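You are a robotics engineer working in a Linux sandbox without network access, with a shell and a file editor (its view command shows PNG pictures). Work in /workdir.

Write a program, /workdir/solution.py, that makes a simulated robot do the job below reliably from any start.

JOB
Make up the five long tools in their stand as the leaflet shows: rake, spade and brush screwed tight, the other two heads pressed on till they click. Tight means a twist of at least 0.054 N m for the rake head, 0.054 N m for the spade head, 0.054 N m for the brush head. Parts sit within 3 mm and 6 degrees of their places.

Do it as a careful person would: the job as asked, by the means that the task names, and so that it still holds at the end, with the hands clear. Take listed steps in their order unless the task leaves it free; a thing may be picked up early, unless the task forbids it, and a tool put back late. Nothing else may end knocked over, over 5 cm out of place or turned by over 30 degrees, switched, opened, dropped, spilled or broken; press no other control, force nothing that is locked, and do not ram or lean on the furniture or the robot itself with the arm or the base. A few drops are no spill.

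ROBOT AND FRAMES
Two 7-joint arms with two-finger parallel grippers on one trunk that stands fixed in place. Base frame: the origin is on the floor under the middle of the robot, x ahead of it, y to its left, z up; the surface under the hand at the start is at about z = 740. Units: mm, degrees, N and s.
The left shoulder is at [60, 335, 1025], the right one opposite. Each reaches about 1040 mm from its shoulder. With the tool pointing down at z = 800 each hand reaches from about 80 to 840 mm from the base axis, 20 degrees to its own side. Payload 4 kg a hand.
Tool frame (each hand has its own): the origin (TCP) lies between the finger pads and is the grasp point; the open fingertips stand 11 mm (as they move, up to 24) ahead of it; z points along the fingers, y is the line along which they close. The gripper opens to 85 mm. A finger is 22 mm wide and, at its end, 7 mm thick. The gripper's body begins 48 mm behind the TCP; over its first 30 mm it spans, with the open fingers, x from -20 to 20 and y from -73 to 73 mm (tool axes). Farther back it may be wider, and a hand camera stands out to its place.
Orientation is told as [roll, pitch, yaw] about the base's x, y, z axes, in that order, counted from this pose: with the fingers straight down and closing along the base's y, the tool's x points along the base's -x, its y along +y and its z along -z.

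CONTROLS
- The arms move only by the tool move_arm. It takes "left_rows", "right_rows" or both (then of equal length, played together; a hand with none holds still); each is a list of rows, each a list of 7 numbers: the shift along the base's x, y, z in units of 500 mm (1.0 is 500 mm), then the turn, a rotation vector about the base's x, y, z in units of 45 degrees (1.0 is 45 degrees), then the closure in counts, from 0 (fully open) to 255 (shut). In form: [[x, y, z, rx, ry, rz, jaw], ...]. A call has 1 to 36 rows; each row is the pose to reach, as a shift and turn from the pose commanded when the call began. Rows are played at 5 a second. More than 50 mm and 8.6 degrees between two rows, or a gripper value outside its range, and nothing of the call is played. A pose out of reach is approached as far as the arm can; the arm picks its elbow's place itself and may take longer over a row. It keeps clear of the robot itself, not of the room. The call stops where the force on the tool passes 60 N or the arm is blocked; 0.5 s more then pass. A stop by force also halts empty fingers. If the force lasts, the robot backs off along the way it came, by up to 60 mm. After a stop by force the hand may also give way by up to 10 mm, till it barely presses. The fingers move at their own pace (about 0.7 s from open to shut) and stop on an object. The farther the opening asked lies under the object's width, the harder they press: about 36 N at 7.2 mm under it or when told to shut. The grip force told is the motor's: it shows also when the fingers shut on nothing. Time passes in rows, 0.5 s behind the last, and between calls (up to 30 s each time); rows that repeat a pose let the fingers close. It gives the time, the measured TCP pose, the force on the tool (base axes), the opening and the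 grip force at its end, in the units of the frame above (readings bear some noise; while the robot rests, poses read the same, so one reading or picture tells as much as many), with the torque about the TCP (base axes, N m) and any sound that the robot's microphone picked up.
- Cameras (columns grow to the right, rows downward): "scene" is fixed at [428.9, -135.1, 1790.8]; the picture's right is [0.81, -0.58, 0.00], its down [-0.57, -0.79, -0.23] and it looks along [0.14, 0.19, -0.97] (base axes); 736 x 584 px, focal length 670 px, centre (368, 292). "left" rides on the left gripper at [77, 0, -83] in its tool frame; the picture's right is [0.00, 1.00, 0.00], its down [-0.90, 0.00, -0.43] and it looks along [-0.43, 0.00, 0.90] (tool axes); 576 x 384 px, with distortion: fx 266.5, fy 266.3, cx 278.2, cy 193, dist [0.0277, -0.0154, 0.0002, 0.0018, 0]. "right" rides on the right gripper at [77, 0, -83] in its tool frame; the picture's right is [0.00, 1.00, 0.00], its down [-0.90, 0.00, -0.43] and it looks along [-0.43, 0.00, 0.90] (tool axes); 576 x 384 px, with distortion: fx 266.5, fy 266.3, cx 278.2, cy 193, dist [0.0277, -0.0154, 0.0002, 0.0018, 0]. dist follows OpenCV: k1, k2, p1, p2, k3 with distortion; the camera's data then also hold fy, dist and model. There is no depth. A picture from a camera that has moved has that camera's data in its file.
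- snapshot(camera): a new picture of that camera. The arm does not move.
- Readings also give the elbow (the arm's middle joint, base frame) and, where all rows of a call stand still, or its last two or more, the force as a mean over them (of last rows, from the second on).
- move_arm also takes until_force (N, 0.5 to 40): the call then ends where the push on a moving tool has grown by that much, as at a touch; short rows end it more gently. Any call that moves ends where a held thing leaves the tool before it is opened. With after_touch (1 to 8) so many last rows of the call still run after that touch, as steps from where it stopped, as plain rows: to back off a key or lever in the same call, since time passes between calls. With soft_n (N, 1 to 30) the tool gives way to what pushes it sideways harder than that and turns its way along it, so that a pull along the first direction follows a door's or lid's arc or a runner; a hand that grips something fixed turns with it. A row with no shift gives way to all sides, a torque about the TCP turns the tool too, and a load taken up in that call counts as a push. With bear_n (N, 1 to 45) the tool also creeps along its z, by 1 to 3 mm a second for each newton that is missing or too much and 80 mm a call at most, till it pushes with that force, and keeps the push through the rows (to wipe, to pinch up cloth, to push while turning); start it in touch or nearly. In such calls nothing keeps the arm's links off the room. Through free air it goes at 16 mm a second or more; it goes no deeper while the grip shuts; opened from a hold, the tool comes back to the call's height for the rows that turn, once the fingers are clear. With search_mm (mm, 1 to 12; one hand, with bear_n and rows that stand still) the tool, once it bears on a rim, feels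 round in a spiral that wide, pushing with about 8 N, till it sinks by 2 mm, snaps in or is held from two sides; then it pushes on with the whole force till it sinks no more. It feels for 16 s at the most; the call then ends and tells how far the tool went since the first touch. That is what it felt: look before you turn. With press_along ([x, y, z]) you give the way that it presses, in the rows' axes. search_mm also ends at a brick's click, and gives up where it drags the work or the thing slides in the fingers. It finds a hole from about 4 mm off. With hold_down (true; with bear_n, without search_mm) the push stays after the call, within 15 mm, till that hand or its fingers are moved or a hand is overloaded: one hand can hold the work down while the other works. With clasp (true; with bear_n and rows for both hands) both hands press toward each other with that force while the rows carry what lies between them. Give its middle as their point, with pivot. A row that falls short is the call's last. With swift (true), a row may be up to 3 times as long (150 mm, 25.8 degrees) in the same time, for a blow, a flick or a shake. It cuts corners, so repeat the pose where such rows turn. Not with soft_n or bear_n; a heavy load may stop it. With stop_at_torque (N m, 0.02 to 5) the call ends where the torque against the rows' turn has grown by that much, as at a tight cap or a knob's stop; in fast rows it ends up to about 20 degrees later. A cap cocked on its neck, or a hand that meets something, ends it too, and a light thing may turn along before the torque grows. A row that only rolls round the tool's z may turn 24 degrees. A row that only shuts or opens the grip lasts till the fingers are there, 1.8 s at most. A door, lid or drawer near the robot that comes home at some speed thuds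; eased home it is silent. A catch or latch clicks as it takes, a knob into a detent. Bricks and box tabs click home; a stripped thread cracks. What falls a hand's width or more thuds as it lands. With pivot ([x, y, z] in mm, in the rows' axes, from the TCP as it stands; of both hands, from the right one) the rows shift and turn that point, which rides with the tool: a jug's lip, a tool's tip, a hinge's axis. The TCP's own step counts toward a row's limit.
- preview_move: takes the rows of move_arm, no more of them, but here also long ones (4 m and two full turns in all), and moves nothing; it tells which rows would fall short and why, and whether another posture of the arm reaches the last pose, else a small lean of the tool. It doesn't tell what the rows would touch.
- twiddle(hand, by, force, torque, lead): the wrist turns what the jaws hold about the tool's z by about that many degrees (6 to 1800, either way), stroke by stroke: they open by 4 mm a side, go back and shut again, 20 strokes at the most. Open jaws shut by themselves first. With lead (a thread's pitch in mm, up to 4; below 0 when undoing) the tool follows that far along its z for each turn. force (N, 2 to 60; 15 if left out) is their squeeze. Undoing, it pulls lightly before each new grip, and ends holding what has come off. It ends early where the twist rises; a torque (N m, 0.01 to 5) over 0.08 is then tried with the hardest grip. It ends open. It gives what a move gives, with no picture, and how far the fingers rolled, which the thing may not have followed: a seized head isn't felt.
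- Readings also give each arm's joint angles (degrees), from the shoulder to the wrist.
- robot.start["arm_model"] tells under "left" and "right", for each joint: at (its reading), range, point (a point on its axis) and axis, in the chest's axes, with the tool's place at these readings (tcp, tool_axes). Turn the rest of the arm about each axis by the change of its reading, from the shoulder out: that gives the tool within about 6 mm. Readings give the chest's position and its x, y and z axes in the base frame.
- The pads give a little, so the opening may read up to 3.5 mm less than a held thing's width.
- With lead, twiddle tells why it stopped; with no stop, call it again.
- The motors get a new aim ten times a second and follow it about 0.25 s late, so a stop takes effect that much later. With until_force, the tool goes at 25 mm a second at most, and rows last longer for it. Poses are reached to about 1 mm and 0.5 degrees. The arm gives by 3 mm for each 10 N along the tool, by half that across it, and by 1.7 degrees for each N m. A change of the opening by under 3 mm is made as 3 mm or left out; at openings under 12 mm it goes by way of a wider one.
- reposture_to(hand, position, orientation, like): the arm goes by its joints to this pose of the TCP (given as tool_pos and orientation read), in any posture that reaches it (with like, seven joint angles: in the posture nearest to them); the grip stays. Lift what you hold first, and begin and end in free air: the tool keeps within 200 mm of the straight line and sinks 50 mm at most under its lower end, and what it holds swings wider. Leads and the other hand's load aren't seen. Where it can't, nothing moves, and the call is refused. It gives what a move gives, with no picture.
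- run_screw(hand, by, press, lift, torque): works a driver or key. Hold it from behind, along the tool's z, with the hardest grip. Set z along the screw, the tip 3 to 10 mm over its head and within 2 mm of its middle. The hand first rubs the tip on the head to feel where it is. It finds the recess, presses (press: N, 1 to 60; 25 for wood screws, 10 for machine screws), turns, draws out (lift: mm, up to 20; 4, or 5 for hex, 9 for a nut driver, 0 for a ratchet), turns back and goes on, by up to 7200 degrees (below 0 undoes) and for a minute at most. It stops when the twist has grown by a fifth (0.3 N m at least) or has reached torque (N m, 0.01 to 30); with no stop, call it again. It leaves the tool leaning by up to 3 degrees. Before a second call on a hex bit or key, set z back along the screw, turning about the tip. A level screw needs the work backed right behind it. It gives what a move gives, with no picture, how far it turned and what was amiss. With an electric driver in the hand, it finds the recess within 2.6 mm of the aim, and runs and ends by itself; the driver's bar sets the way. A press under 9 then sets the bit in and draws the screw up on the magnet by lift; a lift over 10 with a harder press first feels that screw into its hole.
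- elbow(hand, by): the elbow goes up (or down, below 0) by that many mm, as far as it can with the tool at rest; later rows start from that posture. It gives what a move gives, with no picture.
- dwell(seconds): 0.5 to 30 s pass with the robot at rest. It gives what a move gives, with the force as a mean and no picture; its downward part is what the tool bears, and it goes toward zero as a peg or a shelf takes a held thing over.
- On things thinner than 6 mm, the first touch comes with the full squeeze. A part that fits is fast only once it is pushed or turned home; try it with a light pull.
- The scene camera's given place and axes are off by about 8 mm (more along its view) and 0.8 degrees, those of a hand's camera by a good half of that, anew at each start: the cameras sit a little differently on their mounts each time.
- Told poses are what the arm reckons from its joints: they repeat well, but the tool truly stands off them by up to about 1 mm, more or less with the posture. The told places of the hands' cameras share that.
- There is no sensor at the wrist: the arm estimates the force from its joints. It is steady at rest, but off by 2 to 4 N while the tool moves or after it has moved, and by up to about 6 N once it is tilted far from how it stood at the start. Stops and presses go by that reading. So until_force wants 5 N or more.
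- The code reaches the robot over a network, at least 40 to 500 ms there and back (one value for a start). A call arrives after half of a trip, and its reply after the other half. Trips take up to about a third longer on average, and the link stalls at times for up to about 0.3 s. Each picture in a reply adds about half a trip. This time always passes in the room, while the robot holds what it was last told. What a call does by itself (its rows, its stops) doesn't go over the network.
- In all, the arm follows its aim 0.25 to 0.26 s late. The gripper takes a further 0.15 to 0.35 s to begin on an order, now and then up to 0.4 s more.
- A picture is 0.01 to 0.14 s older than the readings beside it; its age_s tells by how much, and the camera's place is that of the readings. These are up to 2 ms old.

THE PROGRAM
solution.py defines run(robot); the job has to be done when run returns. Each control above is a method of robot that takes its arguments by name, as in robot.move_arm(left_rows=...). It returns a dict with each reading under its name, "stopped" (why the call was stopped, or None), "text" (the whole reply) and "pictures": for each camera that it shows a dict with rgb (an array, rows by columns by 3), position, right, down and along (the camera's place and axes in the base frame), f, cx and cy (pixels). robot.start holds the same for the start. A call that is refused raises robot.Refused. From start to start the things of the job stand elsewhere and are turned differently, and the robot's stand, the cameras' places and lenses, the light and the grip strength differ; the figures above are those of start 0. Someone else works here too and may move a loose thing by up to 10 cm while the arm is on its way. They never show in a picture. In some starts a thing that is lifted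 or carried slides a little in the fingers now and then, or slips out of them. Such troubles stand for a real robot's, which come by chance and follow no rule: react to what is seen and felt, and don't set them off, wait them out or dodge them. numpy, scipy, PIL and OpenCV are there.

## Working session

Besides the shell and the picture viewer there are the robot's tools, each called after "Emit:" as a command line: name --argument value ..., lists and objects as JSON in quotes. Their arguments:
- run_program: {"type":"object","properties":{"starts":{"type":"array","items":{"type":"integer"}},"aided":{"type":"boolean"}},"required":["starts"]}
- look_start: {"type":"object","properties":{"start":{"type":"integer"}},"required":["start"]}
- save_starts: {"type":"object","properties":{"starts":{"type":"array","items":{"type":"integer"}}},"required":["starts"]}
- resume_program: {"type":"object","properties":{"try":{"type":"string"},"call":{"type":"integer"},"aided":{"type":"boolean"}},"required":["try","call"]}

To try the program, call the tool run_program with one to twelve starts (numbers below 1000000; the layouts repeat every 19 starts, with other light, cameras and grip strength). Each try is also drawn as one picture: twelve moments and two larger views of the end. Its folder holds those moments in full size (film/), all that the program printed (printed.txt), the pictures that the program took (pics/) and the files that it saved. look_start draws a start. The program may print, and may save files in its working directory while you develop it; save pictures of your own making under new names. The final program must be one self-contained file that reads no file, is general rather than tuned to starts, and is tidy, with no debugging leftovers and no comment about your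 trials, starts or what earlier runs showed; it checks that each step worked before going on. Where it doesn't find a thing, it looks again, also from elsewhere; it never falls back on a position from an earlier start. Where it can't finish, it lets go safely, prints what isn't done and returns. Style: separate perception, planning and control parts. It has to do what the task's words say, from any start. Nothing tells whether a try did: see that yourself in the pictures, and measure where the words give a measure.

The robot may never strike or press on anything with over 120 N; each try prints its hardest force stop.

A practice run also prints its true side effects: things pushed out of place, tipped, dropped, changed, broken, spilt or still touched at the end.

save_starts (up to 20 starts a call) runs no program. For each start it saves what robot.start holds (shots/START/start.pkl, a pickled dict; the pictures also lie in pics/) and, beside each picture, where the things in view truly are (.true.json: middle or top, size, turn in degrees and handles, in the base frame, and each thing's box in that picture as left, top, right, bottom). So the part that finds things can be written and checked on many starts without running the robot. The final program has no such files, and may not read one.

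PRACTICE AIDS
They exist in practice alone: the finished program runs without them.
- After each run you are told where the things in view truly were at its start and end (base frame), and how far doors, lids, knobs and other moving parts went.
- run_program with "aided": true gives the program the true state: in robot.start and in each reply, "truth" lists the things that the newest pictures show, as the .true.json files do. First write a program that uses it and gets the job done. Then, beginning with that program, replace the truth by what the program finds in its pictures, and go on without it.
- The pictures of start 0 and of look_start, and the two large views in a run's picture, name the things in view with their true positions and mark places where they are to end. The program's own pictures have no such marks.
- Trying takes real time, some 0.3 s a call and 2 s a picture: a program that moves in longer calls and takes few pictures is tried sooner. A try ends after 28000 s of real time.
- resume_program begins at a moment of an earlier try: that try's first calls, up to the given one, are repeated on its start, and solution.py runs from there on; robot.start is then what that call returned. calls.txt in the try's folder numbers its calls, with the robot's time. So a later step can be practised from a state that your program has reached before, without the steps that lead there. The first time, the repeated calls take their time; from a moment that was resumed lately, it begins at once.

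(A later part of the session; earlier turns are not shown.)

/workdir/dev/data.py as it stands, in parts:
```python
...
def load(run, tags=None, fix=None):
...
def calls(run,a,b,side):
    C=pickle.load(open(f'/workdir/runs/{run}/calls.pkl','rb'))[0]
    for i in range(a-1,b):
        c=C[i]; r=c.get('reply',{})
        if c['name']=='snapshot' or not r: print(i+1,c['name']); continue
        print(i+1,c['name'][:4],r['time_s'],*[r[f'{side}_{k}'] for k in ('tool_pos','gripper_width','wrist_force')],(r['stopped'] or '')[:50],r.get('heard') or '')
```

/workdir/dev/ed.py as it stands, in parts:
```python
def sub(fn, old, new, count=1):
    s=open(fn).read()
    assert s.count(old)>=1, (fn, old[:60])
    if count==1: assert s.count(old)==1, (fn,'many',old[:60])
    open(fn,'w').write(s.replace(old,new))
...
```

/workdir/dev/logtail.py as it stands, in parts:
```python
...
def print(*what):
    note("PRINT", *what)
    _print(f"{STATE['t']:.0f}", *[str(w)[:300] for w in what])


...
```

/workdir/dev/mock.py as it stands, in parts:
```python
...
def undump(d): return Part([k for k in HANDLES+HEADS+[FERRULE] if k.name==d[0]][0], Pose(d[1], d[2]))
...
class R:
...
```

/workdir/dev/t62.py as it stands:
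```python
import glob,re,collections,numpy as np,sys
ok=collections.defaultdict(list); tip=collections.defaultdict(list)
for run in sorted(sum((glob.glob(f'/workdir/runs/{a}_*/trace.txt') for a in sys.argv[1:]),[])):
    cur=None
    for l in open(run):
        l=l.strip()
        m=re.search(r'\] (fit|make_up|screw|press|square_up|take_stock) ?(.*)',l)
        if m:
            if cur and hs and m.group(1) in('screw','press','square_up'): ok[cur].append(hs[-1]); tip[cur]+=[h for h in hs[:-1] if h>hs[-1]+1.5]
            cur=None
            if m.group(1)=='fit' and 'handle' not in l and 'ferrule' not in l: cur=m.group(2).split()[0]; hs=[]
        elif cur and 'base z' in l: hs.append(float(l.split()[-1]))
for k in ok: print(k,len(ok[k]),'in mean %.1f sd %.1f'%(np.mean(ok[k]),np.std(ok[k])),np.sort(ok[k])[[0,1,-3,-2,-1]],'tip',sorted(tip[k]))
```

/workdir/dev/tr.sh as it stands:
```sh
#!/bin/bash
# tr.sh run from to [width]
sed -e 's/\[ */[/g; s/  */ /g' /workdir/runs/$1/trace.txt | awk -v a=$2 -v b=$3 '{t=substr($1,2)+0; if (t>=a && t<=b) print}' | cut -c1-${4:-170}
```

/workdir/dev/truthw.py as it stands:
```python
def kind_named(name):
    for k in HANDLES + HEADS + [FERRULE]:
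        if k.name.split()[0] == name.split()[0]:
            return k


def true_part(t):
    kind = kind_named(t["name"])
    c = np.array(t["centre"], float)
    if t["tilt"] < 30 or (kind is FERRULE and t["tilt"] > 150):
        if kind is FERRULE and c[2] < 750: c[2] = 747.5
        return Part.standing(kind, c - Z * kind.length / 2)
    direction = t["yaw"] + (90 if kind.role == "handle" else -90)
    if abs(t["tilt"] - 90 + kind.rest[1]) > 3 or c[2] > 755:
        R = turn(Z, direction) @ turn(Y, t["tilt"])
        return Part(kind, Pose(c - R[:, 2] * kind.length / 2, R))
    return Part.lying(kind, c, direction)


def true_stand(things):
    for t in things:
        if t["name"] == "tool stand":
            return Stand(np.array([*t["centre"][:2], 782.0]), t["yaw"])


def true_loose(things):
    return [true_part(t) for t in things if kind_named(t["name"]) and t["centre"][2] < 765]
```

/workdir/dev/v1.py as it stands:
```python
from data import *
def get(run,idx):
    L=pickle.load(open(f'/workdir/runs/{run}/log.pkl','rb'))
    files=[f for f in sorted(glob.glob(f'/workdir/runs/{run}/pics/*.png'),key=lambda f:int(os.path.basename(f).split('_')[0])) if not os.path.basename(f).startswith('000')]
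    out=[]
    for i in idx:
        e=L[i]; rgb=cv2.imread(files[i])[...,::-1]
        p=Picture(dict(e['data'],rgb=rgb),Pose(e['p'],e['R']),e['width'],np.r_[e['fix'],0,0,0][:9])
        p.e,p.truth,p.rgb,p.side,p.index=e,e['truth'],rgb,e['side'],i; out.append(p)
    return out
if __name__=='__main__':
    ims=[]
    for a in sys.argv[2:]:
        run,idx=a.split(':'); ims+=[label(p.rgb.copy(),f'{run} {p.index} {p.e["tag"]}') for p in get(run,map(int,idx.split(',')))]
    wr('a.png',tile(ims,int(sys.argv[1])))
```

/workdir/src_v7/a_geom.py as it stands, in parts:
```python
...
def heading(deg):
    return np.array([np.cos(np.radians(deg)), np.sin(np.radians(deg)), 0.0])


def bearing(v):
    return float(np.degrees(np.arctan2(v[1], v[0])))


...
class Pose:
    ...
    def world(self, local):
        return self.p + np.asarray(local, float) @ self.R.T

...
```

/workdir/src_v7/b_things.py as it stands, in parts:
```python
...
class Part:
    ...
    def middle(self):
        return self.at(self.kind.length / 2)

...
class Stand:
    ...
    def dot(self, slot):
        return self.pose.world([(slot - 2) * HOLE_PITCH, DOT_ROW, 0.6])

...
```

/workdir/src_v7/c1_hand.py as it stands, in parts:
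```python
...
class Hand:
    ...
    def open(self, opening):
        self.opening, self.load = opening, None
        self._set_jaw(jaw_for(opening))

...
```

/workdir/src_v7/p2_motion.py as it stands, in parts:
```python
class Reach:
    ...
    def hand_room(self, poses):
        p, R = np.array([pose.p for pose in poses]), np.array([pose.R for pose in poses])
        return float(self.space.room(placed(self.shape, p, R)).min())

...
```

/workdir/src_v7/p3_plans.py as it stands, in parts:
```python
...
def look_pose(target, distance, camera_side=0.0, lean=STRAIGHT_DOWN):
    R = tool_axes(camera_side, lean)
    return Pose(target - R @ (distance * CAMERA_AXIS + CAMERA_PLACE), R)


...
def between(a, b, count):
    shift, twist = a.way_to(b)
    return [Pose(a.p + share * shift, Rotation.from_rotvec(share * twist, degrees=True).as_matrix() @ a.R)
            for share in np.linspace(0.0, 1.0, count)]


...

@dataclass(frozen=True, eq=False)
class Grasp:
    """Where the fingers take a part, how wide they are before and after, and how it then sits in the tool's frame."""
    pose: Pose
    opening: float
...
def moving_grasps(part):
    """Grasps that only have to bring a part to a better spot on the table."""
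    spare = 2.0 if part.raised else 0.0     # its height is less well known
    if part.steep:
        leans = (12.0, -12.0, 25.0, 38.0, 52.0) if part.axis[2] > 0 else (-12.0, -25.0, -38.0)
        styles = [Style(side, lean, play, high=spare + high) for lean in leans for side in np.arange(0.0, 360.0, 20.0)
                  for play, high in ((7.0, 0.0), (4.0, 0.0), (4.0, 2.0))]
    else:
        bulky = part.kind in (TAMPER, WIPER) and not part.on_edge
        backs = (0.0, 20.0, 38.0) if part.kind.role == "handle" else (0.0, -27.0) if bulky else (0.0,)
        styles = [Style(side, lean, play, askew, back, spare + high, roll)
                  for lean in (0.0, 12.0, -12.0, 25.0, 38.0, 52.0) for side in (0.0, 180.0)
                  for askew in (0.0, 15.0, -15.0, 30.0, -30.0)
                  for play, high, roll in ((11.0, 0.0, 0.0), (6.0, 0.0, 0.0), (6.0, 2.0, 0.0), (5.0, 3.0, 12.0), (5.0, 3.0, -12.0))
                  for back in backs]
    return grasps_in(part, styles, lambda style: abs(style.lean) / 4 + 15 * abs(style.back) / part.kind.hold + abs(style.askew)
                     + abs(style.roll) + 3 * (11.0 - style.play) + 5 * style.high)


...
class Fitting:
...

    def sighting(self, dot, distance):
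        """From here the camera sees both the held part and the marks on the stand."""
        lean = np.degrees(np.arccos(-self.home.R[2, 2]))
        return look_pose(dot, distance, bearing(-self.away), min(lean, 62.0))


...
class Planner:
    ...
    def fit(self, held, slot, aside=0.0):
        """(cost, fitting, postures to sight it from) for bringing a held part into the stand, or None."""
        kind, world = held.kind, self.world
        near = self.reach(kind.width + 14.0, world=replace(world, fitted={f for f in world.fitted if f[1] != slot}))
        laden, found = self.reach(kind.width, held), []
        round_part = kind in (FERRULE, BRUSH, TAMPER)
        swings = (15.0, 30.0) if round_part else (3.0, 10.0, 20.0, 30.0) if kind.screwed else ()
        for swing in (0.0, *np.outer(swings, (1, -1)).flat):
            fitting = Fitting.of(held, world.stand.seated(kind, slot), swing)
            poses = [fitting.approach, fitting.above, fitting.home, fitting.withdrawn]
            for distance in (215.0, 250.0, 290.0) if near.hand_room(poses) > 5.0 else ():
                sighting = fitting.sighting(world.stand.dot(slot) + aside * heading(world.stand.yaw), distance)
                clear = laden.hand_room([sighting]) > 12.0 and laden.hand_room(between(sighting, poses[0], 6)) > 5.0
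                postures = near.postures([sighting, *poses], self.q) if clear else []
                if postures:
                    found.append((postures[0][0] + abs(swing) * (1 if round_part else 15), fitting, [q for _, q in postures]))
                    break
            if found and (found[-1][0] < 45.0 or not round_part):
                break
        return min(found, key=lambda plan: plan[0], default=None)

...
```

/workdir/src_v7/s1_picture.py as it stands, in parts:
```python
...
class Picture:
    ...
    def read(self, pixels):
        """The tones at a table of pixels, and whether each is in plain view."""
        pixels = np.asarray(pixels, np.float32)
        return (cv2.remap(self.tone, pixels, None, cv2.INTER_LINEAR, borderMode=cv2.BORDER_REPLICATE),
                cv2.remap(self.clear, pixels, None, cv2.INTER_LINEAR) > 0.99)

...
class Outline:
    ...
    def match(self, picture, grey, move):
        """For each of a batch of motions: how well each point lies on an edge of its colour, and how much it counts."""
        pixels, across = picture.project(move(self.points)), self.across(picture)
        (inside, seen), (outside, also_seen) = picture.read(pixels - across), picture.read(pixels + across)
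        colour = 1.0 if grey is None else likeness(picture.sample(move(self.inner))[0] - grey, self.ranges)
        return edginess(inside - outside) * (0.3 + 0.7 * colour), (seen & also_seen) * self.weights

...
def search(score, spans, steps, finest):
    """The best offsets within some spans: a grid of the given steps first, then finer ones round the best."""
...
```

```bash
cd /workdir/src; PYTHONPATH=../dev python - <<'EOF'
from ed import *
between('p3_plans.py','''    def sighting(self''','''

@dataclass(frozen=True, eq=False)
class Stroke''','''    def sightings(self, dot):
        """From these the camera sees both the held part and the marks on the stand."""
        lean = np.degrees(np.arccos(-self.home.R[2, 2]))
        return [look_pose(dot, distance, bearing(-self.away), min(lean, most))
                for most in (62.0, 53.0) for distance in (215.0, 250.0, 290.0)]
''')
sub('p3_plans.py','''            for distance in (215.0, 250.0, 290.0) if near.hand_room(poses) > 5.0 else ():
                sighting = fitting.sighting(world.stand.dot(slot) + aside * heading(world.stand.yaw), distance)
''','''            sightings = fitting.sightings(world.stand.dot(slot) + aside * heading(world.stand.yaw))
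            for sighting in sightings if near.hand_room(poses) > 5.0 else ():
''')
EOF
cd ../dev; python build.py; (python mock.py 0 $(seq 0 18) > m0.txt 2>&1 &) ; timeout 570 python mock.py 1 6 8 10 11 12 13 3 18 14 15 > m1.txt 2>&1; sleep 100; cut -c1-170 m0.txt m1.txt
```

```text
2288 lines
0 15 sim 1203 cpu 11 rak:r scr:r60 spa:r scr:r55 bru:r scr:r55 tam:r wip:r OK
1 15 sim 1202 cpu 12 rak:r scr:r50 spa:l scr:l55 bru:l scr:l55 tam:r wip:r OK
2 15 sim 1189 cpu 13 fer:r46 rak:r scr:l80 spa:r scr:r50 bru:r scr:r55 tam:r wip:r OK
3 15 sim 1186 cpu 14 yel:r-5 fer:r46 fer:r46 rak:r scr:l80 spa:r scr:r50 bru:r scr:r55 tam:r wip:r OK
4 15 sim 1265 cpu 15 tam:r25 DOWN wip:rB DOWN fer:r46 rak:r scr:r55 spa:r scr:r55 bru:r scr:r55 tam:r wip:r OK
5 15 sim 1279 cpu 13 rak:r DOWN gre:l-5 rak:r scr:l80 spa:r scr:l55 bru:r scr:l55 tam:l wip:l OK
6 15 sim 1262 cpu 11 rak:r scr:l80 spa:r scr:r40 bru:l scr:l55 tam:l wip:r OK
7 15 sim 1203 cpu 13 rak:r scr:r65 spa:r scr:r55 bru:r scr:r55 tam:r-5 wip:r OK
8 15 sim 1302 cpu 19 DOWN yel:r-19 blu:r-5 fer:l46 rak:r scr:r35 spa:r scr:r45 bru:r scr:r55 tam:r wip:r OK
9 15 sim 1236 cpu 13 tam:r12 DOWN fer:l33 rak:r scr:r70 spa:r scr:r55 bru:r scr:r55 tam:r wip:r OK
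10 15 sim 1296 cpu 15 fer:l25 DOWN fer:l25 DOWN spa:r25 DOWN rak:l scr:l80 spa:r scr:r45 bru:r scr:r55 tam:r wip:r OK
11 15 sim 1327 cpu 13 tam:r12 DOWN wip:l25 DOWN red:r-19 rak:l scr:l80 spa:r SWING3 scr:r40 bru:r scr:r50 tam:r wip:l OK
12 15 sim 1289 cpu 12 wip:l25B DOWN fer:l33 rak:r scr:r45 spa:r scr:r55 bru:r scr:r55 tam:r wip:l OK
13 15 sim 1274 cpu 11 rak:r DOWN rak:l scr:l65 spa:l scr:l55 bru:r scr:l55 tam:r wip:r OK
14 15 sim 1236 cpu 14 yel:r-5 rak:r scr:r55 spa:r scr:r55 bru:r scr:r55 tam:r wip:r OK
15 15 sim 1224 cpu 13 rak:r12 DOWN fer:r46 rak:r scr:l80 spa:r scr:r50 bru:r scr:r55 tam:r wip:r OK
16 15 sim 1207 cpu 14 fer:r46 rak:r scr:r60 spa:r scr:r55 bru:r scr:r55 tam:r wip:r OK
6 15 sim 1254 cpu 12 fer:l46 rak:l scr:l80 spa:r SWING3 scr:r40 bru:r scr:r50 tam:l wip:l OK
8 15 sim 1293 cpu 17 DOWN yel:r-19 blu:r-5 fer:l46 rak:r SWING3 scr:r35 spa:r scr:r45 bru:l scr:l55 tam:l wip:l OK
10 15 sim 1272 cpu 15 fer:l25 DOWN fer:l25 DOWN rak:l scr:l80 spa:l scr:l55 bru:r scr:r55 tam:r wip:l OK
11 15 sim 1226 cpu 13 rak:l scr:l80 spa:l scr:l55 bru:r scr:r50 tam:l wip:l OK
12 15 sim 1252 cpu 14 rak:l DOWN fer:l33 rak:l scr:l80 spa:r scr:r55 bru:l scr:l55 tam:l wip:l-19 OK
13 15 sim 1235 cpu 12 spa:l25 DOWN rak:r scr:r80 spa:l scr:l55 bru:l scr:l55 tam:l wip:l OK
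3 15 sim 1245 cpu 15 yel:r-5 fer:r46 rak:r scr:r40 spa:r scr:r50 bru:l scr:l55 tam:l DOWN tam:l wip:l OK
18 15 sim 1239 cpu 14 rak:l scr:l60 spa:r scr:r55 bru:r scr:r55 tam:l wip:l OK
14 15 sim 1267 cpu 15 spa:l25 DOWN yel:r-5 fer:l46 rak:l SWING3 scr:l60 spa:l scr:l55 bru:r scr:r55 tam:l wip:l OK
15 15 sim 1180 cpu 13 fer:r46 rak:r scr:l80 spa:r scr:r50 bru:l scr:l55 tam:l wip:l OK
```

```bash
cd /workdir/dev; cat > t79.py <<'EOF'
from v1 import *
import re
for run in sorted(glob.glob(f'/workdir/runs/{sys.argv[1]}_start*')):
    T=open(run+'/trace.txt').read().splitlines(); L=pickle.load(open(run+'/log.pkl','rb')); C=pickle.load(open(run+'/calls.pkl','rb'))[0]
    for line in T:
        if 'Setback' not in line: continue
        t,c,p=map(int,re.match(r'\[(\d+)s c(\d+) p(\d+)',line).groups())
        e=L[p-1]; part=undump(e['part']) if e['part'] else None
        print(os.path.basename(run),t,c,line.split('Setback:')[1],e['tag'])
        if part:
            f=lambda es:{tuple(np.round(t['centre']).astype(int).tolist()+[t['tilt']]) for e in es for t in e['truth'] if t['name'][:3]==part.kind.name[:3] and np.linalg.norm(part.middle-t['centre'])<115 and t['centre'][2]<800}
            print('    planned',part.middle.round(),'at look',f([e]),'after',f(L[p:p+6]))
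            s=e['side']; print('    ',[(x['reply'][s+'_gripper_width'],round(x['reply'][s+'_tool_pos'][2]),'STOP' if x['reply'].get('stopped') else '') for x in C[e['call']:c] if s+'_gripper_width' in x.get('reply',{})])
EOF
python t79.py 043 | sed "s/, '')/)/g" | cut -c1-260; ./tr.sh 043_start200 1335 1366 150
```

```text
043_start198 591 326  the fingers did not get the ferrule as they should. pick
    planned [661. 462. 748.] at look {(660, 462, 747, 0), (578, 491, 747, 0)} after {(747, 478, 747, 0), (578, 491, 747, 0)}
     [(30.0, 838), (30.0, 792), (30.0, 767), (0.0, 767), (30.0, 767), (30.0, 838)]
043_start200 1364 733  the brush has tipped in the fingers. check_hold
043_start202 178 73  the fingers did not get the wiper as they should. pick
    planned [773. -10. 748.] at look {(772, -10, 748, 90)} after {(771, -12, 748, 90)}
     [(50.4, 849), (50.4, 794), (50.4, 768), (38.9, 768), (50.4, 768), (50.4, 850)]
043_start202 261 112  the fingers did not get the wiper as they should. pick
    planned [772. -11. 748.] at look {(771, -12, 748, 90)} after {(771, -13, 748, 90)}
     [(50.4, 849), (50.4, 795), (50.4, 794), (50.4, 795), (50.4, 793), (50.4, 766), (38.9, 767), (50.1, 767), (50.1, 848)]
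043_start203 476 248  the fingers did not get the ferrule as they should. pick
    planned [743. 360. 748.] at look {(785, 426, 747, 0), (744, 359, 747, 0)} after {(785, 426, 747, 0), (718, 435, 747, 0)}
     [(29.4, 839), (29.4, 791), (29.4, 768), (0.0, 768), (30.1, 768), (30.1, 838)]
043_start206 669 369  the ferrule is not where it was. pick
    planned [565. 325. 748.] at look {(531, 396, 747, 0)} after {(531, 396, 747, 0)}
     []
043_start208 1185 631  the fingers did not get the brush as they should. pick
    planned [ 571. -277.  747.] at look {(571, -278, 747, 89)} after {(586, -351, 747, 89)}
     [(25.7, 856), (25.7, 796), (25.7, 766), (0.0, 766), (24.7, 766), (24.7, 857)]
[1339s c718 p71] refit_stand err [1.2 0.4] z 782.0 yaw 0.0
[1339s c718 p71] refit_seated q 0.43 h 0.5 f -2.4 true err [0.2 0.6 -0. ] tilt 0 yaw -3
[1339s c718 p71] make_up brush 2 cpu 34
[1339s c718 p71] pick brush [465. -155. 747.] right [0.0, 0.0, 6.0, 0.0, 0.0, 0.0, 0.0] 
[1356s c726 p72] refit_loose q 0.65 moved [-0.1 -0.9 0. ] err [0.4 -0.1 0.1] tilt 89
[1363s c731 p72] fit brush 2 
[1364s c733 p73] refit_held q 0.62 moved [2.8 -0.3 -2.8] 33.3deg w 13.6 err [2.7 1.4 3.5] tilt 130
[1364s c733 p73] PRINT Setback: the brush has tipped in the fingers.
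[1364s c733 p73] take_stock cpu 34
[1364s c733 p73] put_down 
```

```bash
cd /workdir/dev; grep -h -E "pick wiper|Setback" ../runs/043_start202/trace.txt ../runs/0*_start12/trace.txt | sed 's/  */ /g' | cut -c1-120 | head -20; grep -n "pick wiper" -A1 ../runs/043_start202/trace.txt | grep -o "p[0-9]*\] *refit" | head -3; python v1.py 3 043_start202:12,19,26
```

```text
[142s c61 p12] pick wiper [773. -10. 748.] left [0.0, 25.0, 11.0, 30.0, -27.0, 0.0, 0.0] 
[178s c73 p13] PRINT Setback: the fingers did not get the wiper as they should.
[225s c98 p19] pick wiper [772. -11. 748.] right [0.0, 25.0, 11.0, 30.0, -27.0, 0.0, 0.0] 
[261s c112 p20] PRINT Setback: the fingers did not get the wiper as they should.
[310s c137 p26] pick wiper [771. -12. 748.] left [0.0, 38.0, 5.0, 0.0, -27.0, 3.0, -12.0] 
[2166s c903 p93] pick wiper [587. 218. 748.] left [0.0, 0.0, 6.0, 0.0, 1.0, 0.0, 0.0] 
[212s c114 p25] pick wiper [773. -10. 748.] left [0.0, 25.0, 5.0, 0.0, 0.0, 3.0, -12.0] 
[239s c125 p26] PRINT Setback: the fingers did not get the wiper as they should.
[349s c169 p36] pick wiper [779. -73. 748.] right [0.0, 25.0, 11.0, 30.0, 0.0, 0.0, 0.0] 
[370s c178 p37] PRINT Setback: the fingers met something at the wiper.
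[469s c218 p47] pick wiper [784. -73. 748.] left [0.0, 25.0, 6.0, 0.0, 0.0, 0.0, 0.0] 
[515s c229 p48] PRINT Setback: the fingers did not get the wiper as they should.
[602s c271 p58] pick wiper [785. -76. 748.] right [0.0, 25.0, 11.0, 30.0, 0.0, 0.0, 0.0] 
[620s c280 p59] PRINT Setback: the fingers met something at the wiper.
[1856s c896 p116] PRINT Setback: the tamper has slipped.
[2002s c976 p128] PRINT Setback: the fingers did not get the tamper as they should.
[2060s c1015 p135] PRINT Setback: the fingers did not get the tamper as they should.
[2202s c1100 p149] pick wiper [790. -75. 748.] right [180.0, 12.0, 5.0, -15.0, 0.0, 3.0, 12.0] 
[2224s c1111 p150] PRINT Setback: the fingers met something at the wiper.
[2275s c1142 p157] pick wiper [793. -73. 748.] right [0.0, -12.0, 5.0, -15.0, 0.0, 3.0, 12.0] 
p13]      refit
p20]      refit
p27]      refit
```

View /workdir/dev/a.png

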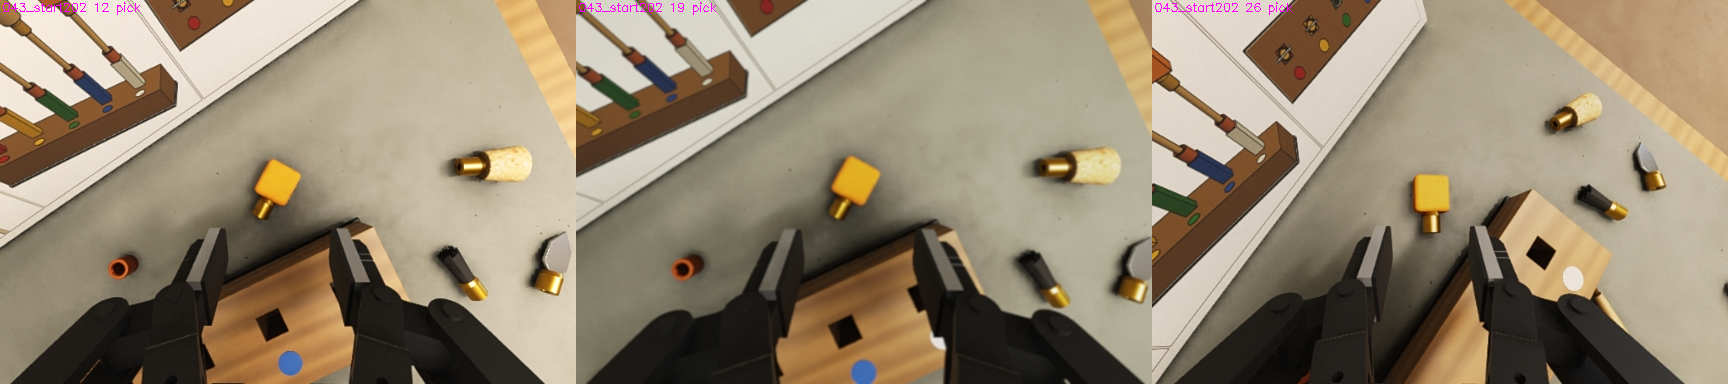

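```bash
cd /workdir/dev; cat > t80.py <<'EOF'
import glob,re,os,collections
R=collections.defaultdict(list)
for f in sorted(glob.glob('/workdir/runs/0[2-9]*/trace.txt')):
    T=open(f).read().splitlines()
    for i,l in enumerate(T):
        m=re.search(r'\] pick (.*?) \[.*?\] (left|right) (\[.*\])',l)
        if not m: continue
        st=eval(m.group(3))
        if len(st)<7 or st[3] in (0,180): continue
        nxt=next((x for x in T[i+1:] if re.search(r'Setback|put_down|\] pick|fit ',x) and 'refit' not in x),'')
        R[(m.group(1).split()[-1],abs(st[3]),st[4]<0)].append(os.path.basename(os.path.dirname(f))[:3]+(':ok' if 'put_down' in nxt else ':FAIL' if 'Setback' in nxt else ':?'))
for k in sorted(R): print(k,R[k])
EOF
python t80.py; cat > t81.py <<'EOF'
from data import *
C=pickle.load(open('/workdir/runs/042_start194/calls.pkl','rb'))[0]
calls('042_start194',88,93,'right')
EOF
python t81.py
```

```text
('rake', 15.0, False) ['029:FAIL', '029:ok', '030:ok', '030:ok', '030:ok', '041:ok', '041:ok', '042:ok', '043:ok', '043:ok']
('rake', 30.0, False) ['028:ok']
('spade', 15.0, False) ['029:ok', '041:ok', '043:ok']
('wiper', 15.0, False) ['028:FAIL', '028:FAIL', '028:FAIL', '028:FAIL', '028:FAIL', '028:FAIL', '028:ok', '042:FAIL']
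('wiper', 30.0, False) ['028:FAIL', '028:FAIL']
('wiper', 30.0, True) ['043:FAIL', '043:FAIL']
88 move 208.7 [774.6, -169.5, 849.4] 35.5 [-1.9, -2.8, -2.5]  
89 move 210.6 [790.7, -188.9, 795.6] 35.5 [-2.7, -1.6, 0.0]  
90 move 212.8 [798.7, -198.5, 768.3] 35.5 [-1.7, -2.1, -1.5]  
91 move 214.5 [798.5, -198.4, 767.8] 0.0 [-2.5, -1.8, -1.6]  
92 move 216.2 [798.6, -198.4, 767.9] 35.9 [-2.3, -1.8, -1.7]  
93 move 218.5 [773.5, -169.9, 849.5] 35.9 [0.8, 0.2, -0.9]  
```

```bash
cd /workdir/src; PYTHONPATH=../dev python - <<'EOF'
from ed import *
sub('p3_plans.py','''                  for back in backs]
''','''                  for back in backs if back >= 0.0 or not askew]     # cork and sponge would jam, not swing
''')
EOF
cd ../dev; python build.py; python mock.py 0 12 4 | cut -c1-170; python t62.py '043*' | tail -5 | cut -c1-200; python build.py logtail
```

```text
2288 lines
12 15 sim 1289 cpu 12 wip:l25B DOWN fer:l33 rak:r scr:r45 spa:r scr:r55 bru:r scr:r55 tam:r wip:l OK
4 15 sim 1300 cpu 13 tam:r25 DOWN wip:r25 DOWN fer:r46 rak:r scr:r55 spa:r scr:r55 bru:r scr:r55 tam:r wip:r OK
rake 12 in mean 902.4 sd 0.8 [900.3 901.9 903.  903.3 903.3] tip []
spade 12 in mean 902.7 sd 0.6 [901.6 902.  903.4 903.4 903.5] tip []
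brush 12 in mean 902.6 sd 0.8 [901.6 901.9 903.6 903.7 904.3] tip []
tamper 12 in mean 901.9 sd 2.0 [898.2 898.3 903.5 903.9 904.1] tip [901.8, 902.4, 902.5, 903.4, 904.6]
wiper 12 in mean 902.8 sd 1.2 [899.6 901.5 903.7 904.1 904.3] tip [902.3]
2453 lines
```

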